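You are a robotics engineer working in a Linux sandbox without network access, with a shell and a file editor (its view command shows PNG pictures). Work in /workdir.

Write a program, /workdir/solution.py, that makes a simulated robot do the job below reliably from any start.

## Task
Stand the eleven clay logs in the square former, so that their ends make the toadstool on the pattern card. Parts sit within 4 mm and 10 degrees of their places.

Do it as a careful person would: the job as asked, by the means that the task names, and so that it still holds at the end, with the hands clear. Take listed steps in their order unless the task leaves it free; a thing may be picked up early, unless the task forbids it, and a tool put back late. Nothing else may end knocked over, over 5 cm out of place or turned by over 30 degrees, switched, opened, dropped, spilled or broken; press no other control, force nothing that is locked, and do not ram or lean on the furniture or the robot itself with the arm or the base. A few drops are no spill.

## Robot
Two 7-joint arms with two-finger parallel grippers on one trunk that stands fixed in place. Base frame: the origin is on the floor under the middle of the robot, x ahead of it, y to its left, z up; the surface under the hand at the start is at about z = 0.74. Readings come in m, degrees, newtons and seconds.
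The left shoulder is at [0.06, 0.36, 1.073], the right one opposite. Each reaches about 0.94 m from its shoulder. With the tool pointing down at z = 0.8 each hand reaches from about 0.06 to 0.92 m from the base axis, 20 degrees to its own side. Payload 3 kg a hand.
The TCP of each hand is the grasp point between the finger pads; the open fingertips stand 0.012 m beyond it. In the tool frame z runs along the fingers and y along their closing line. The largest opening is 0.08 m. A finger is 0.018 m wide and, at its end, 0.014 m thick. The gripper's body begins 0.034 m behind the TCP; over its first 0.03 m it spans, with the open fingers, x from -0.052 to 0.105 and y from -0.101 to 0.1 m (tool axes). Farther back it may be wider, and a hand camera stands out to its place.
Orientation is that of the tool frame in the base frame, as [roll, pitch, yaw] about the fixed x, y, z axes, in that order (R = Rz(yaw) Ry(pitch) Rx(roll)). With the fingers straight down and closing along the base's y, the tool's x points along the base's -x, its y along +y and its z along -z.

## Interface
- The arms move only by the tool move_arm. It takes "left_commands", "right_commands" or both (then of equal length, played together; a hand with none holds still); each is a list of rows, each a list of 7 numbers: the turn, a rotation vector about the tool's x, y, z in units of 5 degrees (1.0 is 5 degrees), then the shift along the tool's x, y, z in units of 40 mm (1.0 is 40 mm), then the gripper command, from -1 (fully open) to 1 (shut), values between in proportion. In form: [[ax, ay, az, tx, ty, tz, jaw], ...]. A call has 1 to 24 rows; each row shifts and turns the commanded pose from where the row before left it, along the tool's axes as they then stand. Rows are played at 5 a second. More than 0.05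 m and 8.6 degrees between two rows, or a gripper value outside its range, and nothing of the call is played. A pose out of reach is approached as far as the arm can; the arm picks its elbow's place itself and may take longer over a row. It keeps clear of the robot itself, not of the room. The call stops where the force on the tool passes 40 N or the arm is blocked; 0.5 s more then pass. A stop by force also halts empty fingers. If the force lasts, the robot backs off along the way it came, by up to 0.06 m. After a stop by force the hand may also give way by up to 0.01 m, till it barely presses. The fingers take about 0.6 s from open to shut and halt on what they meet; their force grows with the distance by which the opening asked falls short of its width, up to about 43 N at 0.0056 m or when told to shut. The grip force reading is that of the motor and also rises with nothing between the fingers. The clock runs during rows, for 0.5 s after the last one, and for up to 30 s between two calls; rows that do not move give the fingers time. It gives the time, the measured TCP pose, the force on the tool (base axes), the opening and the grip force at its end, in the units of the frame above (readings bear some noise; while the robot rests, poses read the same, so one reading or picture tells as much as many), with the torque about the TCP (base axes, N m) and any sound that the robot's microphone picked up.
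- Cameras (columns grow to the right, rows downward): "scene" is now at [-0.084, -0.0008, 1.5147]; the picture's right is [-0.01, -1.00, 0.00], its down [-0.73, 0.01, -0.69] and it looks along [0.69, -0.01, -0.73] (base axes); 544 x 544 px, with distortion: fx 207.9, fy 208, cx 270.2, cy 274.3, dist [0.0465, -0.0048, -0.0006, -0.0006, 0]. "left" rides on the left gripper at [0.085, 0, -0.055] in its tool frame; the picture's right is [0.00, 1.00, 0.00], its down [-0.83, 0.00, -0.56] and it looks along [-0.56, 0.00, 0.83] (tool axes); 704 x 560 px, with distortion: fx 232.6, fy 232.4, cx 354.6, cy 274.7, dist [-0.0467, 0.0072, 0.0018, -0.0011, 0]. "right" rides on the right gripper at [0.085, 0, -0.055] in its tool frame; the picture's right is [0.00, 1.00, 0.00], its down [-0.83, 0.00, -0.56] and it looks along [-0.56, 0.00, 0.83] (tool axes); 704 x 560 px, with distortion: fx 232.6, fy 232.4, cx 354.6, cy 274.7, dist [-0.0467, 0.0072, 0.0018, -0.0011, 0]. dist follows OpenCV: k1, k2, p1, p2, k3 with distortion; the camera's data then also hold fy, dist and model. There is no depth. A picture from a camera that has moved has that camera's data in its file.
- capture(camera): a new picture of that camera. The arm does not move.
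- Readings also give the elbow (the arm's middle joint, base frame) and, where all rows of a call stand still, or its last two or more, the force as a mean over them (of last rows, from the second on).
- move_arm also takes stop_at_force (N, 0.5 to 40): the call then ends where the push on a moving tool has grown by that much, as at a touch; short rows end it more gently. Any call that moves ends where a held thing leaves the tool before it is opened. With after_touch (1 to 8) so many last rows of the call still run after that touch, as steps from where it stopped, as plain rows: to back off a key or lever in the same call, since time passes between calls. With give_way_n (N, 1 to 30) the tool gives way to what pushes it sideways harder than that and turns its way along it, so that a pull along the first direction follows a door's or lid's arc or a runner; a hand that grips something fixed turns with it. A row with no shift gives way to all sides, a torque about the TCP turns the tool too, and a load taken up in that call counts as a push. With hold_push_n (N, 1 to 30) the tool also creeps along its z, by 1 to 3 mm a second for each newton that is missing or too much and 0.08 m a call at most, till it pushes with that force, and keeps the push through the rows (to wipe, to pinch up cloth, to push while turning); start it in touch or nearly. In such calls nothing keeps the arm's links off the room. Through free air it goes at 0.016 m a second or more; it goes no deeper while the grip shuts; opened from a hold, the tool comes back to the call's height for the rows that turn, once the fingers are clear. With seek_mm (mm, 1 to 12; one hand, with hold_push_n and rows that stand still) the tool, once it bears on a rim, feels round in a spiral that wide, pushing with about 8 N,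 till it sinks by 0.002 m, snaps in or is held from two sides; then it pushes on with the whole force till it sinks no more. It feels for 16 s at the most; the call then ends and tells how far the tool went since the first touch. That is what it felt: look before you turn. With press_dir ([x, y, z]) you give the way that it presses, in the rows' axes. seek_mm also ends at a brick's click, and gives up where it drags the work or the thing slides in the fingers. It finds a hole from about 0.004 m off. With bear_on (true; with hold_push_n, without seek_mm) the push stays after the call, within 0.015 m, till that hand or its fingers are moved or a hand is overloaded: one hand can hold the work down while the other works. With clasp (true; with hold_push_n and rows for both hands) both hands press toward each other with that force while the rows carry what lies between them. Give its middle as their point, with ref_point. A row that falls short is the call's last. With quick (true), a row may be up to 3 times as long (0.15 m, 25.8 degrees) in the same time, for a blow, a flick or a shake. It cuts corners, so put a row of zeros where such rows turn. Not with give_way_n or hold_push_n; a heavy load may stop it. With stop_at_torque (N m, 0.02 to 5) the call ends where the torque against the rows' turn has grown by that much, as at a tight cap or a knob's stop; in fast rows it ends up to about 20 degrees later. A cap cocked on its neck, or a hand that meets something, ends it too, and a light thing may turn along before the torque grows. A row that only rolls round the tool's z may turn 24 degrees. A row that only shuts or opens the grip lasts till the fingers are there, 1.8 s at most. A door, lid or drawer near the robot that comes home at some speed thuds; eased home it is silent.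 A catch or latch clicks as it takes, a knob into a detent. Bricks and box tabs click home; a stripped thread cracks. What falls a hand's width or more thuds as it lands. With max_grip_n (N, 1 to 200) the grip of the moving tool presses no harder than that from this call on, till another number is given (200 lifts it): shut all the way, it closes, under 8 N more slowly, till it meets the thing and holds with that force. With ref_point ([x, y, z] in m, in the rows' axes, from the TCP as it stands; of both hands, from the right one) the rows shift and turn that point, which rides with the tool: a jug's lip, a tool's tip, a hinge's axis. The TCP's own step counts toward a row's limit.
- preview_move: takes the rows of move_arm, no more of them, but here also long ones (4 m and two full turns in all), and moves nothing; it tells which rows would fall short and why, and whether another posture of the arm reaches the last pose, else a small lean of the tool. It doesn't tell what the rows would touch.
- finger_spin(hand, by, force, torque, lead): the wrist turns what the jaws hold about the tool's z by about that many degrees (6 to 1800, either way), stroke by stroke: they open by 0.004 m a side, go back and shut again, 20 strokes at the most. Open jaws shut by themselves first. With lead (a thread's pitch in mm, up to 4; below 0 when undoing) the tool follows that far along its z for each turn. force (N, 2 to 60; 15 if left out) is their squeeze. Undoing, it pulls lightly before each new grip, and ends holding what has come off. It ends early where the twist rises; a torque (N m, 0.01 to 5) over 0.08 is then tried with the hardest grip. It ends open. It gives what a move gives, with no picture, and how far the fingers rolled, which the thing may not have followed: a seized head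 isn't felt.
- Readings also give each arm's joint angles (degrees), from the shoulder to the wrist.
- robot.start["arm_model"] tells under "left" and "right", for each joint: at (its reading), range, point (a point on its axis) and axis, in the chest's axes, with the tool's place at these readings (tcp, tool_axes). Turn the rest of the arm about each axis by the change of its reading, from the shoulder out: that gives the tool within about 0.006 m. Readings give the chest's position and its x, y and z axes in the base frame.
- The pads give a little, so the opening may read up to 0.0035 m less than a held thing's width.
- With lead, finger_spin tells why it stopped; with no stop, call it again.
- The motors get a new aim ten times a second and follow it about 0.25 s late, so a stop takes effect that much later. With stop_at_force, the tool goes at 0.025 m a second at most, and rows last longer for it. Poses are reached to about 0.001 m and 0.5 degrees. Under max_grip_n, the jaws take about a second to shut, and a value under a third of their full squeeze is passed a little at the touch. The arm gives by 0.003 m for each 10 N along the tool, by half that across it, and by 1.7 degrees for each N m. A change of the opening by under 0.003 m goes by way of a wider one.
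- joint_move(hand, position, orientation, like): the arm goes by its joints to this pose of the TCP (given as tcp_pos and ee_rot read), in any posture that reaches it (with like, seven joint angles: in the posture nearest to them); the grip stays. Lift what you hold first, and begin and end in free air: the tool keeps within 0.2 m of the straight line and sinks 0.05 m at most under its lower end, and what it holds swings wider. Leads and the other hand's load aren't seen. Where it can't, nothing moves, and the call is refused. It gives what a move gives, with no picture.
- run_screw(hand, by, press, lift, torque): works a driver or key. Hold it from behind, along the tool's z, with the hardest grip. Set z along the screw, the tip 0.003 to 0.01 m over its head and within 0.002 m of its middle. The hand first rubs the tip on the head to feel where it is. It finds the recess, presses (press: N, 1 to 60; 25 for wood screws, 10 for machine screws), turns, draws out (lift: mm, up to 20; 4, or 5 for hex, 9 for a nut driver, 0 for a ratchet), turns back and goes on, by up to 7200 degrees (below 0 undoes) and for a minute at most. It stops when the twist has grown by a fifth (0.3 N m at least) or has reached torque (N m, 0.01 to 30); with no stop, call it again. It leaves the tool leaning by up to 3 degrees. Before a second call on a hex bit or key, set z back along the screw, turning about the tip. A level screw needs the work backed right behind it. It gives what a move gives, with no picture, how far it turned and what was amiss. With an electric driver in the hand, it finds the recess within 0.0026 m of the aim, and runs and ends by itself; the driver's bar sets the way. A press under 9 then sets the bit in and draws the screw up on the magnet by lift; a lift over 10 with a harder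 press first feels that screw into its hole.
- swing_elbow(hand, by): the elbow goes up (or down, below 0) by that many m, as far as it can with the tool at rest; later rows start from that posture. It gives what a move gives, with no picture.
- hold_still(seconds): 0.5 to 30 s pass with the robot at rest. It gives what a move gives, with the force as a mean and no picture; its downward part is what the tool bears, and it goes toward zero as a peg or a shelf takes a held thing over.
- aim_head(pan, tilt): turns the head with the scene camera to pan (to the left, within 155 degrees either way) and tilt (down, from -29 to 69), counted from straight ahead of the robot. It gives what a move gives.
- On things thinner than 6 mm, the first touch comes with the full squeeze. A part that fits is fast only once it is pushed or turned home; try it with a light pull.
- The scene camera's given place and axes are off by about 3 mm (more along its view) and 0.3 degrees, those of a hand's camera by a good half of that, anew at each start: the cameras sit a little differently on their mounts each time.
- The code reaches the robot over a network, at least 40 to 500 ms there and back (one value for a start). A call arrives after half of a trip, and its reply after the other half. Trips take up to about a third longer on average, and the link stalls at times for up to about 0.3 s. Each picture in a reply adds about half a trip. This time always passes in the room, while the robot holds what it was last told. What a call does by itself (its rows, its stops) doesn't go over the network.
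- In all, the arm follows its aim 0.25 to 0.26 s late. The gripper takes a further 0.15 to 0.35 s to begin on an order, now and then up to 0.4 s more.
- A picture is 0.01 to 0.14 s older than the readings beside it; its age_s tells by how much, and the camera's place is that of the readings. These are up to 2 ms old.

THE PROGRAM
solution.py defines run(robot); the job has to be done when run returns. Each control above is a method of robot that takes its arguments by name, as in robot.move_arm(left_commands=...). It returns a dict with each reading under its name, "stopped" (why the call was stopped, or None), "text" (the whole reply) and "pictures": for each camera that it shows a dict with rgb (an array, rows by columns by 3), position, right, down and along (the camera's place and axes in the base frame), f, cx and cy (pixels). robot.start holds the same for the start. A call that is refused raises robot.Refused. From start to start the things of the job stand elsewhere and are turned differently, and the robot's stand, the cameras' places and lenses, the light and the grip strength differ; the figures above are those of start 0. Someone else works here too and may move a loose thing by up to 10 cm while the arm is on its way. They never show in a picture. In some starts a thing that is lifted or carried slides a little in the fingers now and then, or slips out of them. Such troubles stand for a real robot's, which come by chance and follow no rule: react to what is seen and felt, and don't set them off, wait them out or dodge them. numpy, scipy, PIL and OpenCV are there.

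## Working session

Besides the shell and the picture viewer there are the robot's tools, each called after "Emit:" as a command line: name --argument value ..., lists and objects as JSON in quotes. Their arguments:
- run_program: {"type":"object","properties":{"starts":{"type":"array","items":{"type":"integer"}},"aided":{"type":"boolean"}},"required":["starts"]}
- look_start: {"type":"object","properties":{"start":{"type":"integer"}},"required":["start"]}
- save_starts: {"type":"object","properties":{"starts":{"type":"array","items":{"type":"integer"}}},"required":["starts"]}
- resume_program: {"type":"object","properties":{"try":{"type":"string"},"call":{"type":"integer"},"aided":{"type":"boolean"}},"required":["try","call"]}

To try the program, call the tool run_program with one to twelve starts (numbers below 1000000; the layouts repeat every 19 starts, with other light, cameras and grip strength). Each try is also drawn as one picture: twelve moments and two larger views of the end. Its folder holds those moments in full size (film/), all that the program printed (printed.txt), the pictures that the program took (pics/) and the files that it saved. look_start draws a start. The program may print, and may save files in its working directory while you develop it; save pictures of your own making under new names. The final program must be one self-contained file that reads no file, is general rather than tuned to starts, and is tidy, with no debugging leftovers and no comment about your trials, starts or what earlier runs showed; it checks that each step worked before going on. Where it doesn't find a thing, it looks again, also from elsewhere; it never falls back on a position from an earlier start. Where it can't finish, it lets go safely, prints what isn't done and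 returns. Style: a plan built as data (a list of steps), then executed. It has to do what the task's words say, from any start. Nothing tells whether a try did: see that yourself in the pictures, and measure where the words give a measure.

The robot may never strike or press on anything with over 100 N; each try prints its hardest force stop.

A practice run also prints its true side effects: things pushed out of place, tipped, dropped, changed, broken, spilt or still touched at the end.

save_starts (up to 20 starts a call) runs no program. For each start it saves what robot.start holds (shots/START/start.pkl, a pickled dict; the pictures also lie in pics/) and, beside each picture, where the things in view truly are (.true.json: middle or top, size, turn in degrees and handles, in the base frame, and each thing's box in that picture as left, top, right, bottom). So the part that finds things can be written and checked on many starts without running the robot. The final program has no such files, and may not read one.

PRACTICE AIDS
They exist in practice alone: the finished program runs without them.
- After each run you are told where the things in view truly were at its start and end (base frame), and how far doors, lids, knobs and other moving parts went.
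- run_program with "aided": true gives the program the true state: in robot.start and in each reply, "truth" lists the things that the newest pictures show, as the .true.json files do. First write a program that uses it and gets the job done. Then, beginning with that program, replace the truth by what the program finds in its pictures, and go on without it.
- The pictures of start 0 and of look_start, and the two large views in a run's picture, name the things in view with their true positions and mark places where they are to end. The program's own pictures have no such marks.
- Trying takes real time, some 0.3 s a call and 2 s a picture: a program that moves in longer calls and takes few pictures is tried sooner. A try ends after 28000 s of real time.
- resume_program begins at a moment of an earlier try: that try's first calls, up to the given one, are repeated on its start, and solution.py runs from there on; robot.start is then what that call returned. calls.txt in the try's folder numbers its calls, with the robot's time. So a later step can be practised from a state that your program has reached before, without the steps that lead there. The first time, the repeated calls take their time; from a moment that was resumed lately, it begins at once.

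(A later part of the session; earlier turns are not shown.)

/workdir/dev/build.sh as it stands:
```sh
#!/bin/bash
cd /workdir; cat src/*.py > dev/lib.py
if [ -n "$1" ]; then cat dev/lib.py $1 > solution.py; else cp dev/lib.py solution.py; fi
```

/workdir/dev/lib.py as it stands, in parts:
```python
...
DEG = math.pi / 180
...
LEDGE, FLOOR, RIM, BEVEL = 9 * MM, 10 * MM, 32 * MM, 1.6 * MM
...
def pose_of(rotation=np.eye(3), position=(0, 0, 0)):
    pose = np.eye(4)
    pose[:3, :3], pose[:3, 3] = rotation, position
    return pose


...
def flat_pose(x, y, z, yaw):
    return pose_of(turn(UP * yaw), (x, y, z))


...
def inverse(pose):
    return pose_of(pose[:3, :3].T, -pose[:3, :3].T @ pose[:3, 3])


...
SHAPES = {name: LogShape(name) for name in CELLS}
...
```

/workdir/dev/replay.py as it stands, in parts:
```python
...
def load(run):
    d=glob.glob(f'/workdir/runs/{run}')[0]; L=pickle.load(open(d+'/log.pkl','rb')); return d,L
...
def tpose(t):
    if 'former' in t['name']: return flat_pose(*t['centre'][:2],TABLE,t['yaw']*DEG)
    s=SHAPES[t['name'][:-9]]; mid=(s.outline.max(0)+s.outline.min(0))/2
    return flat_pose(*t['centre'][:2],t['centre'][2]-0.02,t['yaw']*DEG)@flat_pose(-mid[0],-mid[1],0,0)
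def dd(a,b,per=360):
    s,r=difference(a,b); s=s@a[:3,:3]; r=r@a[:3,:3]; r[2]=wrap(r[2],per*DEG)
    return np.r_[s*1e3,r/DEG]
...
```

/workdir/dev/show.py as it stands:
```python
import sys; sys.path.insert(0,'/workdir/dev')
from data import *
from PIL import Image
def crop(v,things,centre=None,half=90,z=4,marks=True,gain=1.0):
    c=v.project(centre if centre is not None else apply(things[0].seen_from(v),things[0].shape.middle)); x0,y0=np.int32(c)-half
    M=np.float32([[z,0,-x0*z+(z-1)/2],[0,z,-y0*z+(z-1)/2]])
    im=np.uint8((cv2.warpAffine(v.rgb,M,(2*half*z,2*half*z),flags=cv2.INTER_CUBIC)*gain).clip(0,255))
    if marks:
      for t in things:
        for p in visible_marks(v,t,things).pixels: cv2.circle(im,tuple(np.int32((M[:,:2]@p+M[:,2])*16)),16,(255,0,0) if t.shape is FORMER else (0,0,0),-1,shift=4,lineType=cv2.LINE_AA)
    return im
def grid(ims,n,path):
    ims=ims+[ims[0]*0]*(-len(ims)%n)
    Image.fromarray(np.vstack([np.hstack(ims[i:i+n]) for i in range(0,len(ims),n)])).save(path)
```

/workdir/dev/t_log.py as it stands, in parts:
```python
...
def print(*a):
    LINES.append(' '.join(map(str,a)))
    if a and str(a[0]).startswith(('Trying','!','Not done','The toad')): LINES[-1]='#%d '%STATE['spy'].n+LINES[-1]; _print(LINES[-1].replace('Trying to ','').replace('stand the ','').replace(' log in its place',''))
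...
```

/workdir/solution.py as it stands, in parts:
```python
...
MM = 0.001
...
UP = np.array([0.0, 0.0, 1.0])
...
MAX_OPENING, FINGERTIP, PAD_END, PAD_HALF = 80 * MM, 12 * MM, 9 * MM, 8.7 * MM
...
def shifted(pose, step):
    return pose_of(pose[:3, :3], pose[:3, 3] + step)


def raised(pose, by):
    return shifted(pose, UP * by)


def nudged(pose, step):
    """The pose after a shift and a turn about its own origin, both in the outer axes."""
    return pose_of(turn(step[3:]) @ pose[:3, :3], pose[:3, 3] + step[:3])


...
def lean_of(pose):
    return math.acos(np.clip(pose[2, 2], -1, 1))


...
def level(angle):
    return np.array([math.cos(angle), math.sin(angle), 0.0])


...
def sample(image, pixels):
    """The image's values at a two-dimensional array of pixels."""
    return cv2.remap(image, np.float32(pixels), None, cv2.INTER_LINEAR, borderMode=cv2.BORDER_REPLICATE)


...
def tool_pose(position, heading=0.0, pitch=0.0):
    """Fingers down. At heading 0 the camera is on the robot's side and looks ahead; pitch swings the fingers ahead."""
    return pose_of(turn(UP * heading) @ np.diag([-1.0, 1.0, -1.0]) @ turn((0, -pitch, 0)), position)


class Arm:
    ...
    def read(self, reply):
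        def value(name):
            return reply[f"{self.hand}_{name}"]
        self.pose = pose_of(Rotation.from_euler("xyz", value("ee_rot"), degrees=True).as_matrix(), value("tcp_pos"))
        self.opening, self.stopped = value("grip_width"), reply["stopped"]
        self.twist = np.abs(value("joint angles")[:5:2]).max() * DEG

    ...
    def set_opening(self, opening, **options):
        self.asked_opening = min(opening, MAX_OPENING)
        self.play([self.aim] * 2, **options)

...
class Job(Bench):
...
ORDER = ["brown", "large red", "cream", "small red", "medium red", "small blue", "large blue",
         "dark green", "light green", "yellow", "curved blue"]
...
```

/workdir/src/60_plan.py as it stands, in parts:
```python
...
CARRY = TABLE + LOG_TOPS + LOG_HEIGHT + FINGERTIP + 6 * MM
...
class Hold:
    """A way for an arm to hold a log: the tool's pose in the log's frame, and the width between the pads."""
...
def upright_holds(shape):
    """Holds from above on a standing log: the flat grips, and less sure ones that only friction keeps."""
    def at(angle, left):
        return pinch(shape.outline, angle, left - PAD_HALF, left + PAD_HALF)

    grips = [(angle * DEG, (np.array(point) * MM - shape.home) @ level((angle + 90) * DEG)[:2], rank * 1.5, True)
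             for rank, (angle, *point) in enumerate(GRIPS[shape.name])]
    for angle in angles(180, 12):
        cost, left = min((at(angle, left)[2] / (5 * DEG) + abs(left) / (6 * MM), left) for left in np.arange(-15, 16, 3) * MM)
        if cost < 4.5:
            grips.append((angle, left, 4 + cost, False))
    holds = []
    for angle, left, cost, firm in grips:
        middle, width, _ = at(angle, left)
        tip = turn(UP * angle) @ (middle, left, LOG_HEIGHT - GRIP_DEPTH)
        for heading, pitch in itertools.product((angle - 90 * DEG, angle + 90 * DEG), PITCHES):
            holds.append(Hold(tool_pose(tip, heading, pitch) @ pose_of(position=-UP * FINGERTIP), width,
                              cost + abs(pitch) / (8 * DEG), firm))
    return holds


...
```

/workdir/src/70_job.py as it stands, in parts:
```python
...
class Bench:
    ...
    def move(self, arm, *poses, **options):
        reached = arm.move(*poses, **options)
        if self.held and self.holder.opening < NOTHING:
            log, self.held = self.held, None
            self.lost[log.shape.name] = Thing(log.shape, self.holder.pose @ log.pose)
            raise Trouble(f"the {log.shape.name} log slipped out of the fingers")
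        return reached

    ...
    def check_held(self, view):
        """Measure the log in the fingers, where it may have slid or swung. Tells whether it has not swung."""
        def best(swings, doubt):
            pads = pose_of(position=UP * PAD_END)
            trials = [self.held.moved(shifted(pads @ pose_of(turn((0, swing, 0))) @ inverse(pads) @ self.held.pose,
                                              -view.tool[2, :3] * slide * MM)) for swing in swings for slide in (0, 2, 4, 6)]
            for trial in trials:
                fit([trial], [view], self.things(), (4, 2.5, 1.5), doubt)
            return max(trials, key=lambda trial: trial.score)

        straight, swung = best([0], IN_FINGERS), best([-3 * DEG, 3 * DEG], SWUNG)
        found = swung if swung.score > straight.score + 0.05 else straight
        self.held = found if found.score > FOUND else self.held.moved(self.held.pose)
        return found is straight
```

```bash
cd /workdir && for s in 15 44; do grep measure runs/019_start$s/log.txt | tail -11 | cut -c1-150; done; sed -n '/#107/,/#140/p' runs/019_start44/log.txt | cut -c1-170
```

```text
   #239 measure brown 4 1.09 err (0.4 0.0 0.4|-0.5 -0.1 -0.4) at (0.0 -1.1 0.4|-0.5 -0.1 -0.0)
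   #239 measure large red 4 1.00 err (0.2 1.0 -0.5|1.2 0.2 -0.1) at (-0.4 -0.4 -0.5|1.2 0.2 0.2)
   #239 measure cream 4 1.03 err (0.2 1.8 -0.1|1.5 0.6 -0.5) at (-0.7 1.3 -0.1|1.5 0.7 -0.2)
   #239 measure small red 4 0.96 err (0.4 0.0 0.2|-0.0 -0.4 1.3) at (0.2 -0.4 0.2|-0.0 -0.4 0.6)
   #239 measure medium red 4 1.01 err (0.0 -0.7 -0.5|-0.4 0.3 -0.8) at (-0.7 -1.2 -0.5|-0.4 0.2 -0.5)
   #239 measure small blue 4 0.97 err (0.9 0.0 0.1|0.4 -0.0 0.1) at (0.0 0.6 0.1|0.4 -0.0 0.5)
   #239 measure large blue 4 0.94 err (-1.4 -0.0 -0.1|-0.5 2.1 -1.3) at (-0.9 0.2 -0.1|-0.5 2.1 -0.9)
   #239 measure dark green 4 0.98 err (0.7 0.6 0.5|-0.5 0.3 -0.1) at (-0.3 0.7 0.5|-0.5 0.3 0.3)
   #239 measure light green 4 0.95 err (-0.6 0.4 -0.1|0.1 0.1 -0.0) at (-1.5 0.7 -0.1|0.1 0.1 2.3)
   #239 measure yellow 4 0.93 err (1.0 -0.6 0.1|-0.4 -0.8 0.0) at (1.9 0.2 0.1|-0.4 -0.8 -0.6)
   #239 measure curved blue 4 0.96 err (-0.5 0.1 -0.2|-0.3 0.5 0.5) at (0.2 -0.1 -0.2|-0.3 0.5 0.9)
   #286 measure brown 4 0.91 err (-1.6 0.1 0.8|0.8 -0.4 -1.2) at (-1.1 0.0 0.8|0.8 -0.4 -1.0)
   #286 measure large red 4 0.99 err (0.5 -0.4 0.4|-0.1 0.1 -0.1) at (-0.3 -1.1 0.4|-0.1 0.1 0.0)
   #286 measure cream 4 1.05 err (-0.1 -0.0 0.5|0.1 -0.3 -0.2) at (-0.9 0.1 0.5|0.1 -0.3 -1.1)
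   #286 measure small red 4 0.80 err (-0.0 1.3 0.6|1.7 -1.4 1.6) at (0.8 0.7 0.6|1.7 -1.4 1.8)
   #286 measure medium red 4 0.89 err (-0.8 -0.8 0.8|-0.2 0.7 -0.1) at (-1.4 -1.2 0.8|-0.2 0.7 0.1)
   #286 measure small blue 4 1.00 err (0.3 0.8 0.6|0.6 -0.3 0.3) at (-0.1 0.8 0.6|0.6 -0.3 0.4)
   #286 measure large blue 4 1.02 err (-0.5 0.3 0.3|0.2 0.0 -0.2) at (-0.5 0.2 0.3|0.2 0.0 -0.1)
   #286 measure dark green 4 0.91 err (1.1 0.6 0.5|0.6 -0.1 0.2) at (0.5 1.3 0.5|0.6 -0.1 -0.6)
   #286 measure light green 4 1.00 err (0.4 0.0 0.2|0.3 -0.3 0.4) at (-0.8 -0.0 0.2|0.3 -0.3 -0.5)
   #286 measure yellow 4 0.92 err (-0.4 -0.3 0.3|-0.1 -0.2 0.3) at (-0.4 -0.4 0.3|-0.1 -0.2 0.5)
   #286 measure curved blue 4 0.98 err (0.1 -0.1 0.2|0.0 0.1 0.5) at (-0.5 -2.0 0.2|0.0 0.1 -1.3)
   #107 held 0.83  change (-0.2 -0.3 -2.2|-0.3 0.1 -0.7) err (-0.8 0.1 0.1|-0.4 0.1 -1.0) tilt2 at (12.4 6.4 46.1|-0.4 0.1 -1.0)
      former 0.66 (0.4 0.6 -0.0|0.0 0.0 -0.4)
   #109 held 0.73 SWUNG change (-0.6 0.4 0.1|0.6 1.1 -0.3) err (-0.9 0.4 -0.7|0.5 1.3 -0.9) tilt2 at (0.5 -0.5 26.3|0.5 1.3 -0.5)
      former 0.67 (0.3 0.4 -0.0|0.0 0.0 -0.2)
#109 Trying to stand the medium red log in its place: the medium red log has moved in the fingers.
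   #111 held 0.86  change (-0.5 -0.2 -0.3|-0.3 0.1 1.1) err (-0.9 -0.0 -0.7|-0.3 0.1 0.2) tilt1 at (59.3 -122.5 40.3|-0.2 0.1 -7.6)
   #113 STOP stopped in row 7 (right hand): touch [0.564, -0.0563, 0.7863] [0.6, -0.2, 0.3] []
      former 0.57 (-0.0 0.1 -0.0|0.0 0.0 -0.1)
   #117 measure medium red 1 0.88 err (-0.6 0.3 -0.0|0.0 0.0 0.0) 
#117 pick medium red left firm cost 0.0 pitch 0 roll 0 w 22.7 closing [0. 1. 0.] put lean 0 put pitch 0
      former 0.70 (0.6 0.7 -0.0|0.0 0.0 -0.3)
   #120 measure medium red 1 0.00 err (6.0 -78.1 -0.0|0.0 0.0 -30.2) 
   #120 forget medium red review
#120 Trying to stand the medium red log in its place: the medium red log is not as it was.
      former 0.66 (0.1 0.4 0.0|0.0 -0.0 -0.1)
   #128 measure brown 4 1.01 err (-0.0 -0.3 0.3|0.1 -0.0 -0.4) at (0.7 -0.4 0.3|0.1 -0.0 0.7)
   #128 measure large red 4 1.06 err (0.3 -0.7 0.3|-0.3 -0.2 0.9) at (1.5 -0.6 0.3|-0.3 -0.2 -1.0)
   #128 measure cream 4 0.97 err (0.1 0.4 0.5|0.2 -0.2 0.0) at (0.8 -0.1 0.5|0.2 -0.2 -0.8)
   #128 measure small red 4 1.03 err (-0.0 0.1 0.3|0.0 -0.3 -0.2) at (0.7 0.4 0.3|0.0 -0.3 -0.0)
#128 identify red [ 0.56  -0.057] 4 False 0s
      former 0.70 (0.3 0.6 0.0|0.0 -0.0 -0.3)
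   #137 measure brown 4 1.01 err (-0.1 -0.2 0.4|0.4 -0.1 -0.7) at (0.4 -0.5 0.4|0.4 -0.1 0.6)
   #137 measure large red 4 1.03 err (0.3 -0.6 0.3|-0.2 -0.1 0.5) at (1.3 -0.7 0.3|-0.2 -0.1 -1.3)
   #137 measure cream 4 0.95 err (0.0 0.4 0.5|-0.1 0.0 0.5) at (0.6 -0.3 0.5|-0.1 0.0 -0.3)
   #137 measure small red 4 1.04 err (-0.0 0.3 0.2|0.2 -0.4 -0.7) at (0.4 0.4 0.2|0.2 -0.4 -0.5)
#137 identify red [ 0.626 -0.104] 4 True 3s medium red 0.84 (0.4 0.1 0.0|0.0 -0.0 -0.1)
#137 pick medium red left firm cost 0.0 pitch 0 roll -0 w 22.7 closing [-0. -1.  0.] put lean 0 put pitch 0
      former 0.65 (-0.4 0.3 0.0|0.0 -0.0 -0.2)
   #139 measure medium red 1 0.91 err (-0.1 -0.0 0.0|0.0 -0.0 0.1) 
   width 21.8 (0.4 -0.0 -0.2|0.0 0.0 0.0)
   #143 held 0.88  change (0.3 0.0 0.3|0.0 -0.2 0.4) err (0.4 -0.5 0.8|0.1 -0.2 0.3) at (12.2 4.7 48.8|0.1 -0.2 0.4)
      former 0.74 (0.1 0.3 0.0|0.0 -0.0 -0.2)
   #145 held 0.83  change (-0.0 0.1 0.0|0.2 -0.1 -0.1) err (-0.5 0.5 0.6|0.3 -0.2 -0.3) at (-1.0 0.1 25.6|0.3 -0.2 -0.1)
      former 0.70 (0.0 0.5 0.0|0.0 -0.0 -0.1)
      former 0.70 (0.1 0.6 0.0|0.0 -0.0 -0.2)
   #154 measure medium red 1 0.89 err (-0.2 -0.1 0.0|0.0 -0.0 0.4) at (-2.4 -2.4 0.0|-0.0 -0.0 -1.3)
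   #154 forget medium red set_in
      true: brown (0.1 -1.5 -0|-0 0 -1.8) large r (-1.1 0 -0|-0.2) cream (0.7 -0.6 -0|-0.2) small r (-0.3 -0.3 -0|-0.2) medium  (-2.2 -2.3 -0|-0 0 -1.8)
      former 0.68 (0.1 0.5 0.0|0.0 0.0 -0.2)
   #163 measure brown 4 1.07 err (0.2 0.4 0.5|0.4 -0.0 -0.1) at (0.3 -1.1 0.5|0.4 -0.0 -1.9)
   #163 measure large red 4 0.97 err (0.7 0.0 0.5|-0.2 -0.2 -0.6) at (-0.4 0.1 0.5|-0.2 -0.2 -0.4)
   #163 measure cream 4 1.03 err (-0.3 0.2 0.5|0.4 0.1 -0.1) at (0.3 -0.4 0.5|0.4 0.1 0.0)
   #163 measure small red 4 1.02 err (0.6 1.0 0.5|0.8 -0.9 -0.9) at (0.3 0.8 0.5|0.8 -0.9 -0.7)
   #163 measure medium red 4 1.05 err (-0.2 0.2 0.4|0.2 0.2 0.2) at (-2.4 -2.1 0.4|0.2 0.2 -1.6)
#163 identify red [ 0.69  -0.019] 4 True 1s medium red 1.05 (-0.2 0.2 0.4|0.2 0.2 0.2)
#163 pick small blue left firm cost 0.0 pitch -0 roll 0 w 25.9 closing [1. 0. 0.] put lean 0 put pitch 0
      former 0.65 (0.3 0.4 0.0|0.0 0.0 -0.4)
   #166 measure small blue 1 0.83 err (0.5 0.1 0.0|-0.0 -0.0 0.8) 
   width 25.3 (0.0 -0.7 0.1|0.0 0.0 0.0)
   #172 held 0.92  change (0.2 -0.0 0.0|-0.0 0.1 -0.1) err (-0.0 -0.4 -0.2|0.1 -0.0 0.6) at (-6.6 -3.9 47.8|0.1 -0.0 -0.0)
      former 0.72 (0.2 0.1 0.0|0.0 0.0 -0.1)
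   #174 held 0.88  change (0.1 -0.1 -0.1|-0.0 -0.2 0.1) err (0.2 -0.2 0.2|0.1 -0.4 0.2) at (0.8 0.5 25.2|0.1 -0.4 0.3)
      former 0.67 (0.1 0.3 0.0|0.0 -0.0 -0.3)
      former 0.74 (0.1 0.3 0.0|0.0 0.0 -0.2)
   #181 measure small blue 1 1.00 err (0.1 0.4 0.0|0.0 0.0 0.9) at (0.2 -0.5 0.0|0.0 -0.0 0.0)
      true: brown (1.1 -0.9 -0|-0 -0 -2.8) large r (-1.1 0.3 -0|-0 -0 0.2) cream (0.7 -0.4 -0|-0 -0 0.2) small r (-0.3 -0 -0|-0 -0 0.2) medium  (-2.1 -2.1 -0|-0 -0 -1.8) 
#181 pick large blue right firm cost 3.7 pitch 30 roll 0 w 29.0 closing [-1.  0.  0.] put lean 0 put pitch 30
   #185 measure large blue 1 0.85 err (-0.8 -0.1 0.0|-0.0 0.0 -0.3) 
   width 28.6 (0.0 0.4 -0.0|0.0 0.0 0.0)
   #189 held 0.90  change (-0.1 0.1 0.5|-0.1 -0.1 0.2) err (-0.4 -0.2 0.5|-0.1 -0.2 -0.0) at (5.1 -5.7 47.5|-0.1 -0.2 0.2)
      former 0.64 (0.2 0.3 0.0|0.0 0.0 -0.3)
   #191 held 0.88  change (0.1 -0.0 0.1|-0.1 -0.2 -0.1) err (0.2 0.2 0.5|-0.3 -0.3 -0.1) at (0.3 0.3 26.5|-0.3 -0.3 0.2)
      former 0.70 (0.3 0.5 0.0|0.0 0.0 -0.3)
      former 0.69 (0.1 0.3 0.0|0.0 0.0 -0.2)
   #198 measure large blue 1 0.96 err (-0.3 0.5 0.0|0.0 0.0 -0.3) at (-0.2 -4.9 0.0|0.0 0.0 -0.1)
   #198 forget large blue set_in
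      true: brown (0.3 1 -0|-0 -0 0.2) large r (-1.1 0.3 -0|-0 -0 0.2) cream (-0.3 -0.7 -0|-0 -0 0.2) small r (-0.3 0 -0|-0 -0 0.2) medium  (-1.8 0.2 -0|-0 -0 0.2) small 
      former 0.63 (0.2 0.4 0.0|0.0 -0.0 -0.2)
   #206 measure brown 4 0.78 err (-1.4 -0.7 1.1|0.6 -1.0 -1.1) at (-1.2 0.1 1.1|0.6 -1.0 -1.0)
   #206 measure large red 4 0.95 err (0.5 -0.2 0.2|-0.4 -0.3 0.1) at (-0.7 0.1 0.2|-0.4 -0.3 0.3)
   #206 measure cream 4 0.98 err (-0.0 0.3 0.2|0.1 0.1 -1.1) at (-0.4 -0.5 0.2|0.1 0.1 -1.0)
   #206 measure small red 4 0.94 err (0.8 0.9 0.1|0.8 -1.1 0.2) at (0.4 0.9 0.1|0.8 -1.1 0.4)
   #206 measure medium red 4 0.98 err (-0.2 -0.9 0.4|-0.8 0.3 -0.4) at (-2.1 -0.9 0.4|-0.8 0.3 -0.2)
   #206 measure small blue 4 1.00 err (0.2 1.1 0.3|0.6 0.4 0.1) at (0.1 0.2 0.3|0.6 0.4 -0.7)
   #206 measure large blue 4 0.94 err (-0.3 0.1 0.2|0.0 -0.0 -0.2) at (-0.3 -5.4 0.2|0.0 -0.0 -0.0)
#206 identify blue [ 0.69  -0.019] 4 True 1s large blue 0.94 (-0.3 0.1 0.2|0.0 -0.0 -0.2)
#206 pick dark green right firm cost 0.0 pitch -0 roll -0 w 12.0 closing [-0. -1.  0.] put lean 0 put pitch 0
      former 0.71 (-0.2 0.3 0.0|0.0 -0.0 -0.1)
   #209 measure dark green 1 0.89 err (-0.3 -0.0 0.0|0.0 0.0 0.2) 
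   width 11.6 (0.2 -0.0 0.3|0.0 0.0 0.0)
   #213 held 0.87  change (-0.2 -0.1 -0.0|0.3 0.0 0.4) err (-0.2 -0.9 0.3|0.1 0.0 -0.0) at (-3.1 -9.7 47.3|0.1 0.0 0.1)
      former 0.57 (0.1 -0.1 0.0|0.0 -0.0 -0.1)
   #215 held 0.79  change (0.1 -0.3 0.1|-0.2 -0.0 0.5) err (0.2 -0.9 0.1|-0.1 0.0 0.5) at (1.0 -0.4 26.1|-0.1 0.0 0.7)
      former 0.57 (0.3 0.3 0.0|0.0 -0.0 -0.1)
      former 0.63 (0.1 0.1 0.0|0.0 -0.0 -0.2)
   #222 measure dark green 1 1.01 err (-0.2 -0.4 0.0|0.0 -0.0 0.0) at (0.3 1.0 -0.0|-0.0 -0.0 -0.8)
      true: brown (0.3 1.2 -0|-0.2) large r (-1.1 0.5 -0|-0.2) cream (-1 1.3 -0|-0 0 -1.8) small r (-0.3 0.2 -0|-0.2) medium  (-1.8 0.4 -0|-0.2) small b (0.3 1.7 -0|-0 0 
#222 pick light green right firm cost 0.9 pitch 7 roll 0 w 12.0 closing [-0. -1.  0.] put lean 0 put pitch 7
   #225 measure light green 1 0.87 err (-0.2 0.1 0.0|-0.0 0.0 0.6) 
   width 11.8 (-1.0 0.0 0.1|0.0 0.0 0.0)
   #230 held 0.81  change (0.3 0.3 -0.1|0.5 -0.0 0.0) err (-0.1 0.3 -0.3|0.6 -0.0 -0.2) tilt1 at (-0.3 -9.8 47.7|0.6 -0.0 -0.1)
      former 0.66 (0.3 0.2 0.0|0.0 -0.0 -0.1)
   #232 held 0.84  change (0.1 -0.1 0.3|0.0 0.0 0.2) err (0.3 -0.6 -0.1|0.1 -0.0 0.5) at (-0.5 0.8 26.9|0.1 -0.0 0.6)
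      former 0.58 (0.4 0.1 0.0|0.0 -0.0 0.1)
      former 0.54 (0.4 0.2 0.0|0.0 -0.0 0.1)
   #239 measure light green 1 0.92 err (0.4 -0.5 0.0|0.0 -0.0 0.4) at (-1.1 -0.5 0.0|0.0 -0.0 -0.6)
      true: brown (0.1 1 -0|-0 0 -0.1) large r (-1.3 0.4 -0|-0 0 -0.1) cream (-1.3 1.2 -0|-0 0 -2.1) small r (-0.5 0.2 -0|-0 0 -0.1) medium  (-2 0.2 -0|-0 0 -0.1) small b
#239 pick yellow left firm cost 0.0 pitch -0 roll -0 w 14.8 closing [-0.71  0.71  0.  ] put lean 0 put pitch 0
   #242 measure yellow 1 0.81 err (-0.1 0.0 0.0|-0.0 -0.0 -0.1) 
   width 14.4 (-0.4 -0.4 0.2|0.0 0.0 0.0)
   #247 held 0.88  change (-0.3 0.0 -0.0|0.1 0.2 0.9) err (-0.9 0.1 -0.2|-0.0 0.3 -0.1) at (-5.1 8.2 47.8|-0.0 0.3 0.8)
      former 0.60 (-0.2 0.6 0.0|0.0 -0.0 -0.2)
   #249 held 0.89  change (-0.0 0.0 -0.0|0.0 0.1 0.1) err (-0.3 -0.5 0.4|0.1 -0.1 0.1) at (1.0 -0.5 25.4|0.1 -0.1 0.3)
      former 0.59 (0.2 0.5 0.0|0.0 -0.0 -0.1)
      former 0.60 (0.0 0.6 0.0|0.0 -0.0 -0.2)
   #258 measure yellow 1 1.05 err (-0.3 0.2 0.0|0.0 -0.0 -0.1) at (-0.0 -0.1 0.0|0.0 0.0 0.1)
      true: brown (0.8 -0.3 -0|-0.2) large r (0.7 -1.5 -0|-0.2) cream (-0.5 -0.1 -0|-0 0 -0.8) small r (1.1 -0.8 -0|-0.2) medium  (-0.4 -0.7 -0|-0.2) small b (-0.2 -0.2 -
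#258 pick curved blue right firm cost 0.0 pitch 0 roll -0 w 14.8 closing [0.71 0.71 0.  ] put lean 0 put pitch 0
      former 0.49 (0.5 0.4 0.0|0.0 -0.0 0.1)
   #261 measure curved blue 1 0.84 err (0.3 0.2 0.0|-0.0 0.0 0.8) 
   width 14.5 (-0.0 0.0 0.5|0.0 0.0 0.0)
   #267 held 0.71  change (0.1 -0.2 0.1|-0.3 0.2 1.7) err (0.3 -0.1 0.4|0.1 0.2 1.6) at (3.4 7.1 49.4|0.1 0.2 1.5)
      former 0.61 (0.2 0.9 0.0|0.0 -0.0 -0.3)
   #269 held 0.82  change (-0.1 0.1 -0.0|0.0 0.0 0.3) err (0.6 -0.1 -0.0|0.1 0.2 0.9) at (-0.8 -0.5 27.0|0.1 0.2 0.2)
      former 0.52 (0.3 0.5 0.0|0.0 -0.0 -0.4)
   #272 STOP stopped in row 4 (right hand): touch [0.7076, -0.0583, 0.809] [0.3, 0.9, 0.6] []
      former 0.52 (0.3 0.5 0.0|0.0 -0.0 -0.4)
   #277 measure curved blue 1 0.92 err (0.6 -0.2 0.0|0.0 -0.0 0.6) at (-0.1 -2.1 0.0|-0.0 -0.0 -1.0)
      true: brown (0.5 -0.2 -0|-0.4) large r (-1 -0.8 -0|-0.4) cream (-0.7 -0 -0|-0 0 -0.6) small r (0.8 -0.9 -0|-0.4) medium  (-0.7 -0.5 -0|-0.4) small b (-0.4 -0.2 -0|-
      former 0.62 (0.2 0.3 0.0|0.0 -0.0 -0.2)
   #286 measure brown 4 0.91 err (-1.6 0.1 0.8|0.8 -0.4 -1.2) at (-1.1 0.0 0.8|0.8 -0.4 -1.0)
   #286 measure large red 4 0.99 err (0.5 -0.4 0.4|-0.1 0.1 -0.1) at (-0.3 -1.1 0.4|-0.1 0.1 0.0)
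   #286 measure cream 4 1.05 err (-0.1 -0.0 0.5|0.1 -0.3 -0.2) at (-0.9 0.1 0.5|0.1 -0.3 -1.1)
   #286 measure small red 4 0.80 err (-0.0 1.3 0.6|1.7 -1.4 1.6) at (0.8 0.7 0.6|1.7 -1.4 1.8)
   #286 measure medium red 4 0.89 err (-0.8 -0.8 0.8|-0.2 0.7 -0.1) at (-1.4 -1.2 0.8|-0.2 0.7 0.1)
   #286 measure small blue 4 1.00 err (0.3 0.8 0.6|0.6 -0.3 0.3) at (-0.1 0.8 0.6|0.6 -0.3 0.4)
   #286 measure large blue 4 1.02 err (-0.5 0.3 0.3|0.2 0.0 -0.2) at (-0.5 0.2 0.3|0.2 0.0 -0.1)
   #286 measure dark green 4 0.91 err (1.1 0.6 0.5|0.6 -0.1 0.2) at (0.5 1.3 0.5|0.6 -0.1 -0.6)
   #286 measure light green 4 1.00 err (0.4 0.0 0.2|0.3 -0.3 0.4) at (-0.8 -0.0 0.2|0.3 -0.3 -0.5)
   #286 measure yellow 4 0.92 err (-0.4 -0.3 0.3|-0.1 -0.2 0.3) at (-0.4 -0.4 0.3|-0.1 -0.2 0.5)
   #286 measure curved blue 4 0.98 err (0.1 -0.1 0.2|0.0 0.1 0.5) at (-0.5 -2.0 0.2|0.0 0.1 -1.3)
#288 The toadstool stands in the former.
```

```bash
cd /workdir && export OMP_NUM_THREADS=1 && cat > dev/e22.py <<'E'
import sys; sys.path.insert(0,'/workdir/dev')
from replay import *
from collections import defaultdict
S=defaultdict(list)
for d in sorted(glob.glob(f'/workdir/runs/{sys.argv[1]}*/log.pkl')):
    d,L=load(d.split('/')[-2]); last=None; mv=[]
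    for e in L:
        if e[0]=='move': mv.append(e)
        if e[0]!='look': continue
        if e[11]=='let_go' and last and last[11]=='look' and last[9][0] in e[7]:
            n,H=last[9]; home=e[8]@flat_pose(*SHAPES[n].home,FLOOR,0)
            k=[i for i,m in enumerate(mv) if m[5]>last[4]+0.003][0]; m=mv[k-1]
            T=pose_of(Rotation.from_euler('xyz',m[4],degrees=True).as_matrix(),m[3]); rel=dd(home,T@H); fin=dd(home,tpose(e[7][n]))
            s=np.linalg.norm((fin-rel)[:2]); cl=round(math.degrees(math.atan2(*(inverse(H))[1::-1,1]))%180)
            S[n,cl].append((rel[2],s,np.linalg.norm(fin[:2])))
            if s>float(sys.argv[2]): print(d[-11:],e[1],n,'closing',cl,'pitch %.0f'%(math.asin(T[2,0])/DEG),'released at',rel,'ended',fin[[0,1,5]],'force',m[6])
        last=e; mv=[]
for k in sorted(S): A=np.array(S[k]); print(k,len(A),'drop',A[:,0].mean().round(1),A[:,0].max().round(1),'shift',A[:,1].mean().round(1),A[:,1].max().round(1),'final max',A[:,2].max().round(1))
E
python dev/e22.py 01[89] 1.7; python dev/e22.py 01[234] 2.2
```

```text
019_start15 195 light green closing 89 pitch -0 released at [-0.37 -0.15  8.13 -0.14 -0.14 -0.3 ] ended [-1.47  1.35  2.46] force [0.3, 0.9, -0.7]
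019_start44 154 medium red closing 90 pitch -0 released at [-0.15 -0.35  7.78 -0.38  0.12  0.  ] ended [-2.03 -2.28 -1.87] force [0.1, 0.0, 0.3]
019_start44 198 large blue closing 180 pitch 30 released at [-0.6  -0.47 12.8   0.25  0.1  -0.1 ] ended [-0.02 -5.61  0.26] force [0.2, 0.6, -0.5]
019_start44 277 curved blue closing 43 pitch -0 released at [-0.49  0.31 10.2  -0.29 -0.34 -0.2 ] ended [-0.73 -1.89 -1.59] force [-2.3, 1.7, 0.4]
('brown', 90) 6 drop 0.2 0.5 shift 0.6 1.4 final max 1.3
('cream', 161) 1 drop 0.0 0.0 shift 0.7 0.7 final max 0.5
('cream', 162) 3 drop 0.4 0.6 shift 0.7 1.2 final max 1.6
('cream', 163) 2 drop 0.4 0.5 shift 0.5 0.7 final max 1.0
('curved blue', 43) 3 drop 9.6 10.2 shift 1.3 2.2 final max 2.0
('curved blue', 45) 1 drop 8.6 8.6 shift 0.2 0.2 final max 0.2
('dark green', 89) 4 drop 9.0 10.4 shift 0.9 1.2 final max 1.4
('dark green', 90) 1 drop 9.0 9.0 shift 0.9 0.9 final max 1.2
('large blue', 0) 2 drop 12.5 13.8 shift 0.3 0.4 final max 0.4
('large blue', 112) 1 drop 8.1 8.1 shift 1.0 1.0 final max 0.8
('large blue', 180) 2 drop 10.6 12.8 shift 3.3 5.2 final max 5.6
('large red', 0) 2 drop -0.1 -0.0 shift 0.6 0.9 final max 0.4
('large red', 90) 2 drop 11.0 12.1 shift 0.9 0.9 final max 1.5
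('large red', 180) 2 drop 0.2 0.2 shift 0.4 0.7 final max 0.8
('light green', 89) 2 drop 8.6 9.0 shift 1.5 1.9 final max 2.0
('light green', 90) 2 drop 9.0 9.8 shift 1.4 1.5 final max 1.7
('medium red', 90) 3 drop 8.5 8.9 shift 1.8 2.7 final max 3.1
('medium red', 151) 1 drop 8.1 8.1 shift 1.3 1.3 final max 1.1
('medium red', 152) 1 drop 10.8 10.8 shift 0.4 0.4 final max 2.1
('small blue', 0) 3 drop 9.1 10.2 shift 0.9 1.3 final max 0.9
('small blue', 64) 1 drop 9.0 9.0 shift 0.2 0.2 final max 0.3
('small blue', 179) 1 drop 8.6 8.6 shift 0.7 0.7 final max 1.2
('small red', 90) 2 drop 7.9 8.0 shift 0.6 0.6 final max 1.3
('small red', 155) 2 drop 9.6 9.8 shift 0.5 0.6 final max 1.0
('small red', 156) 1 drop 8.9 8.9 shift 1.0 1.0 final max 1.2
('yellow', 134) 1 drop 8.9 8.9 shift 0.5 0.5 final max 0.2
('yellow', 135) 2 drop 10.5 10.8 shift 0.9 1.2 final max 1.1
('yellow', 136) 1 drop 7.8 7.8 shift 0.4 0.4 final max 1.1
012_start38 53 large red closing 93 pitch 0 released at [ 0.38 -0.17  8.3   0.06  0.11  1.36] ended [ 1.7  -2.64  0.78] force [0.0, -1.9, -0.8]
012_start40 146 large blue closing 180 pitch 0 released at [ 0.05 -0.45  8.59  0.3   0.26 -0.19] ended [-1.98  0.91 -0.55] force [0.0, 0.8, 0.6]
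012_start40 163 dark green closing 90 pitch -0 released at [ 0.11 -0.48  8.3  -0.07  0.1   0.4 ] ended [ 0.18  2.41 -0.75] force [-1.1, -0.3, -0.2]
012_start40 181 light green closing 90 pitch 0 released at [-0.18 -0.52  9.   -0.04  0.   -0.59] ended [-2.33  1.25  1.09] force [0.0, 0.1, 0.5]
012_start41 191 light green closing 89 pitch 0 released at [-0.15  1.3   8.29 -0.    0.4   0.12] ended [-2.76 -0.07  1.31] force [-0.4, -0.7, -1.4]
012_start42 110 medium red closing 90 pitch 0 released at [ 0.65 -0.37  8.59 -0.08 -0.1   0.75] ended [-1.59 -1.07  0.87] force [-0.1, -0.9, 0.2]
012_start42 169 dark green closing 90 pitch 0 released at [ 0.   -0.24 13.3   0.2  -0.01  0.36] ended [ 2.59  0.5  -1.62] force [0.9, -0.7, -0.2]
012_start42 209 yellow closing 135 pitch -7 released at [ 0.14  0.95  8.5  -0.01 -0.01 -0.11] ended [-0.43 -3.21  4.13] force [0.1, -0.5, 0.9]
013_start47 179 dark green closing 89 pitch -0 released at [-0.8   0.88  8.55 -0.02  0.17 -0.71] ended [ 3.99  1.11 -1.72] force [-1.4, 0.5, 0.3]
013_start52 182 light green closing 89 pitch -0 released at [ 0.88  0.19 11.52 -0.13 -0.22  0.18] ended [-2.13  0.72  1.83] force [0.2, 0.8, 0.2]
013_start55 130 small blue closing 0 pitch 0 released at [-0.53 -1.37  5.77 -0.27  0.17  0.34] ended [-0.42  2.17  0.24] force [0.1, -0.1, -0.9]
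014_start46 55 large red closing 90 pitch 0 released at [-1.97  0.02  8.01 -0.15  0.12 -0.25] ended [ 0.59 -0.92  1.44] force [-1.5, 1.0, -1.1]
014_start46 71 cream closing 88 pitch 0 released at [-0.36  0.79  6.27  0.2   0.04 -1.45] ended [20.57  0.89 -4.51] force [0.2, -0.4, 0.5]
014_start48 54 large red closing 90 pitch -0 released at [-0.44 -0.84  7.39 -0.21 -0.31  0.17] ended [ 4.14  0.26 -1.79] force [-0.5, 0.3, -0.5]
014_start49 74 cream closing 89 pitch -0 released at [ 0.98  0.1   8.01  0.05 -0.42 -0.36] ended [-1.33  0.22 -1.38] force [-0.4, 0.9, 0.9]
014_start50 194 yellow closing 138 pitch -0 released at [-0.44  0.32  9.61  0.11  0.19 -0.06] ended [ 2.85 -0.39 -0.98] force [0.6, -0.7, 0.9]
('brown', 90) 15 drop 0.1 0.4 shift 0.6 1.1 final max 1.8
('cream', 88) 1 drop 6.3 6.3 shift 20.9 20.9 final max 20.6
('cream', 89) 8 drop 8.1 8.9 shift 0.9 2.3 final max 1.8
('cream', 90) 6 drop 7.6 8.7 shift 0.6 1.0 final max 1.7
('curved blue', 41) 1 drop 6.7 6.7 shift 0.3 0.3 final max 0.4
('curved blue', 42) 2 drop 8.7 9.7 shift 0.6 0.7 final max 1.3
('curved blue', 44) 6 drop 8.1 10.6 shift 0.9 2.0 final max 1.8
('curved blue', 45) 2 drop 7.9 8.0 shift 1.1 1.7 final max 1.4
('curved blue', 46) 1 drop 8.4 8.4 shift 0.2 0.2 final max 0.1
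('dark green', 89) 3 drop 7.6 8.5 shift 2.2 4.8 final max 4.1
('dark green', 90) 10 drop 8.8 13.3 shift 1.2 2.9 final max 2.6
('large blue', 0) 5 drop 9.1 9.7 shift 0.7 1.0 final max 1.3
('large blue', 1) 1 drop 9.8 9.8 shift 0.5 0.5 final max 0.7
('large blue', 2) 2 drop 7.0 7.2 shift 1.0 1.3 final max 1.8
('large blue', 112) 1 drop 8.9 8.9 shift 0.4 0.4 final max 1.0
('large blue', 180) 3 drop 11.3 14.6 shift 1.2 2.4 final max 2.2
('large red', 90) 12 drop 8.3 11.9 shift 1.3 4.7 final max 4.1
('large red', 91) 2 drop 9.1 9.6 shift 0.4 0.5 final max 0.3
('large red', 93) 1 drop 8.3 8.3 shift 2.8 2.8 final max 3.1
('light green', 89) 4 drop 9.7 11.5 shift 1.8 3.1 final max 2.8
('light green', 90) 8 drop 7.0 10.1 shift 1.2 2.8 final max 2.6
('medium red', 45) 1 drop 8.3 8.3 shift 0.3 0.3 final max 1.2
('medium red', 89) 1 drop 8.5 8.5 shift 0.3 0.3 final max 0.7
('medium red', 90) 11 drop 9.2 12.4 shift 0.8 2.4 final max 2.0
('medium red', 91) 1 drop 7.0 7.0 shift 0.5 0.5 final max 1.4
('small blue', 0) 6 drop 8.4 11.9 shift 1.4 3.5 final max 2.2
('small blue', 1) 1 drop 7.4 7.4 shift 1.9 1.9 final max 1.7
('small blue', 65) 1 drop 11.1 11.1 shift 2.1 2.1 final max 1.5
('small blue', 66) 1 drop 8.3 8.3 shift 1.4 1.4 final max 1.2
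('small blue', 179) 2 drop 10.0 11.9 shift 0.4 0.5 final max 1.3
('small blue', 180) 3 drop 9.3 10.4 shift 0.8 1.3 final max 1.6
('small red', 88) 2 drop 8.6 9.5 shift 0.8 1.3 final max 1.6
('small red', 89) 3 drop 8.0 9.0 shift 0.7 0.9 final max 0.8
('small red', 90) 8 drop 7.8 8.9 shift 0.9 2.0 final max 3.5
('small red', 155) 2 drop 8.6 9.1 shift 1.2 1.9 final max 1.9
('yellow', 135) 7 drop 7.9 9.7 shift 1.5 4.2 final max 3.2
('yellow', 136) 4 drop 8.3 8.9 shift 0.9 1.4 final max 2.1
('yellow', 138) 1 drop 9.6 9.6 shift 3.4 3.4 final max 2.9
```

```bash
cd /workdir && export OMP_NUM_THREADS=1 && cat > dev/ed.py <<'E'
def edit(p,*pairs):
    p='/workdir/'+p; s=open(p).read()
    for a,b in pairs:
        assert s.count(a)==1,(p,a,s.count(a))
        s=s.replace(a,b)
    open(p,'w').write(s)
E
python - <<'E'
import sys; sys.path.insert(0,'dev')
from ed import edit
edit('src/70_job.py',('''        return found is straight
''','''        return lean_of(inverse(straight.pose) @ found.pose) < 2 * DEG
'''))
edit('src/60_plan.py',('''            holds.append(Hold(tool_pose(tip, heading, pitch) @ pose_of(position=-UP * FINGERTIP), width,
                              cost + abs(pitch) / (8 * DEG), firm))
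''','''            centring = firm * level(heading) * math.sin(pitch) * 10 * MM  # a leaning pad touches with its lower corner
            holds.append(Hold(tool_pose(tip + centring, heading, pitch) @ pose_of(position=-UP * FINGERTIP), width,
                              cost + abs(pitch) / (8 * DEG), firm))
'''))
E
cat > dev/t_drop.py <<'E'

# ------------- deliberate drops (development only)
import random
DROPS={}
_travel=Job.travel
def _drop_travel(job,arm,goal):
    if job.held and sys._getframe(1).f_code.co_name in ('set_in','g') and job.held.shape.name in DROPS:
        name=job.held.shape.name; share,tilt=DROPS.pop(name)
        a=raised(arm.aim,CARRY-arm.aim[2,3]); b=raised(goal,CARRY-goal[2,3])
        p=shifted(a,(b-a)[:3,3]*share); q=nudged(p,np.r_[0,0,0,level(random.uniform(0,7))*tilt*DEG])
        arm.move(a,q); arm.set_opening(arm.opening+0.02); arm.asked_opening=0; arm.move(arm.aim,rest=4); arm.set_opening(0)
        print('! dropped',name,share,tilt)
    return _travel(job,arm,goal)
Job.travel=_drop_travel
_run2=run
def run(robot):
    seed=int(abs(robot.start['right_tcp_pos'][0])*1e4); random.seed(seed)
    for n in random.sample(ORDER[:PLACE_ONLY],min(N_DROPS,PLACE_ONLY)): DROPS[n]=(random.choice(SHARES),random.choice([0,8,15,20]))
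    del ORDER[PLACE_ONLY:]
    _run2(robot)
E
cat dev/t_log.py dev/t_drop.py > /tmp/t.py; cat >> /tmp/t.py <<'E'
PLACE_ONLY,N_DROPS,SHARES=4,4,[0,0.2]
Job.inspect=lambda job: setattr(job,'approved',True)
E
dev/build.sh /tmp/t.py; python -c "
import sys; sys.path.insert(0,'.'); import solution
from solution import *
print(tool_pose((0,0,0),0,0.5)[:3,2])"
```

```text
(no output)
```

Emit:
run_program --starts '[12,17]' --aided true

```text
start 12: the program ran to its end; ended at 534 s after 189 calls; force stops 0; side effects: cane cap large is still touched; picture: runs/020_start12/film.png
truly, at the start (base frame, m): square cane former middle [0.626, -0.081, 0.756], turned 13.0 degrees; dark green clay log middle [0.647, -0.354, 0.76], turned 108.0 degrees; light green clay log middle [0.664, 0.029, 0.76], turned 21.0 degrees; small blue clay log middle [0.483, 0.051, 0.76], turned -127.0 degrees; cream clay log middle [0.745, -0.044, 0.76], turned -153.0 degrees; large blue clay log middle [0.729, -0.193, 0.76], turned -104.0 degrees; brown clay log middle [0.715, 0.034, 0.76], turned -69.0 degrees; small red clay log middle [0.558, -0.18, 0.76], turned 76.0 degrees; large red clay log middle [0.477, -0.104, 0.76], turned -68.0 degrees; medium red clay log middle [0.628, -0.274, 0.76], turned -98.0 degrees; yellow clay log middle [0.592, 0.024, 0.76], turned -167.0 degrees; curved blue clay log middle [0.51, -0.181, 0.76], turned 35.0 degrees; picket fence middle [0.652, 0.257, 0.755], turned -84.0 degrees; blue garden seat middle [0.599, 0.26, 0.755], turned -102.0 degrees; picket fence middle [0.699, 0.257, 0.755], turned -95.0 degrees; baking pin middle [0.622, -0.485, 0.818], turned -90.0 degrees
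truly, at the end (base frame, m): square cane former middle [0.626, -0.081, 0.756], turned 13.0 degrees; dark green clay log middle [0.647, -0.354, 0.76], turned 108.0 degrees; light green clay log middle [0.644, 0.06, 0.746], turned 35.0 degrees; small blue clay log middle [0.483, 0.051, 0.76], turned -127.0 degrees; cream clay log middle [0.745, -0.044, 0.76], turned -153.0 degrees; large blue clay log middle [0.729, -0.193, 0.76], turned -104.0 degrees; brown clay log middle [0.627, -0.081, 0.77], turned -77.0 degrees; small red clay log middle [0.558, -0.18, 0.76], turned 76.0 degrees; large red clay log middle [0.579, -0.55, 1.007], turned 0.0 degrees; medium red clay log middle [0.628, -0.274, 0.76], turned -98.0 degrees; yellow clay log middle [0.592, 0.024, 0.76], turned -167.0 degrees; curved blue clay log middle [0.51, -0.181, 0.76], turned 35.0 degrees; baking pin middle [0.622, -0.485, 0.818], turned -90.0 degrees; baking pin middle [0.672, -0.485, 0.818], turned -90.0 degrees; garden base middle [0.582, 0.512, 0.753], turned -90.0 degrees; baking pin middle [0.722, -0.485, 0.818], turned -90.0 degrees
#26 ! dropped brown 0.2 8
#27 brown: the brown log slipped out of the fingers.
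#125 ! dropped large red 0.2 15
#126 large red: the large red log slipped out of the fingers.
#173 large red: it found no way there; nothing moved.
#175 have no log in the fingers: it found no way there; nothing moved.
#177 have no log in the fingers: it found no way there; nothing moved.
#179 have no log in the fingers: it found no way there; nothing moved.
#181 have no log in the fingers: it found no way there; nothing moved.
#183 have no log in the fingers: it found no way there; nothing moved.
#185 have no log in the fingers: it found no way there; nothing moved.
#187 have no log in the fingers: it found no way there; nothing moved.
#189 have no log in the fingers: it found no way there; nothing moved.
#189 Not done: have no log in the fingers; large red; cream; small red; check the finished picture; take the hands clear.

start 17: the program ran to its end; ended at 1253 s after 497 calls; force stops 0; side effects: none; picture: runs/020_start17/film.png
truly, at the start (base frame, m): square cane former middle [0.569, 0.004, 0.756], turned -169.0 degrees; dark green clay log middle [0.677, -0.123, 0.76], turned 88.0 degrees; light green clay log middle [0.759, 0.01, 0.76], turned 142.0 degrees; small blue clay log middle [0.741, 0.159, 0.76], turned 176.0 degrees; cream clay log middle [0.454, -0.096, 0.76], turned 41.0 degrees; large blue clay log middle [0.784, -0.149, 0.76], turned -130.0 degrees; brown clay log middle [0.533, 0.101, 0.76], turned -5.0 degrees; small red clay log middle [0.698, 0.215, 0.76], turned -140.0 degrees; large red clay log middle [0.81, 0.106, 0.76], turned 30.0 degrees; medium red clay log middle [0.589, -0.152, 0.76], turned 150.0 degrees; yellow clay log middle [0.671, 0.001, 0.76], turned 38.0 degrees; curved blue clay log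 middle [0.635, 0.139, 0.76], turned -99.0 degrees; baking pin middle [0.672, -0.435, 0.818], turned -90.0 degrees; baking pin middle [0.722, -0.435, 0.818], turned -90.0 degrees; blue garden seat middle [0.649, 0.31, 0.755], turned -102.0 degrees; stone well middle [0.587, 0.31, 0.75], turned -90.0 degrees
truly, at the end (base frame, m): square cane former middle [0.569, 0.004, 0.756], turned -169.0 degrees; dark green clay log middle [0.677, -0.123, 0.76], turned 88.0 degrees; light green clay log middle [0.759, 0.01, 0.76], turned 142.0 degrees; small blue clay log middle [0.748, 0.156, 0.76], turned 174.0 degrees; cream clay log middle [0.555, 0.006, 0.77], turned -79.0 degrees; large blue clay log middle [0.784, -0.149, 0.76], turned -130.0 degrees; brown clay log middle [0.57, 0.004, 0.77], turned -79.0 degrees; small red clay log middle [0.583, 0.031, 0.77], turned -80.0 degrees; large red clay log middle [0.591, 0.007, 0.77], turned -80.0 degrees; medium red clay log middle [0.589, -0.152, 0.76], turned 150.0 degrees; yellow clay log middle [0.671, 0.001, 0.76], turned 38.0 degrees; curved blue clay log middle [0.635, 0.139, 0.76], turned -99.0 degrees; garden base middle [0.632, 0.562, 0.753], turned -90.0 degrees; baking pin middle [0.672, -0.435, 0.818], turned -90.0 degrees; tiny orange toadstool middle [0.482, 0.447, 0.758], turned -90.0 degrees; baking pin middle [0.722, -0.435, 0.818], turned -90.0 degrees
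#27 ! dropped brown 0 8
#28 brown: the brown log slipped out of the fingers.
#113 ! dropped large red 0 0
#114 large red: the large red log slipped out of the fingers.
#179 ! dropped cream 0.2 8
#180 cream: the cream log slipped out of the fingers.
#226 cream: the cream log has moved in the fingers.
#260 ! dropped small red 0.2 8
#261 small red: the small red log slipped out of the fingers.
#497 The toadstool stands in the former.
```

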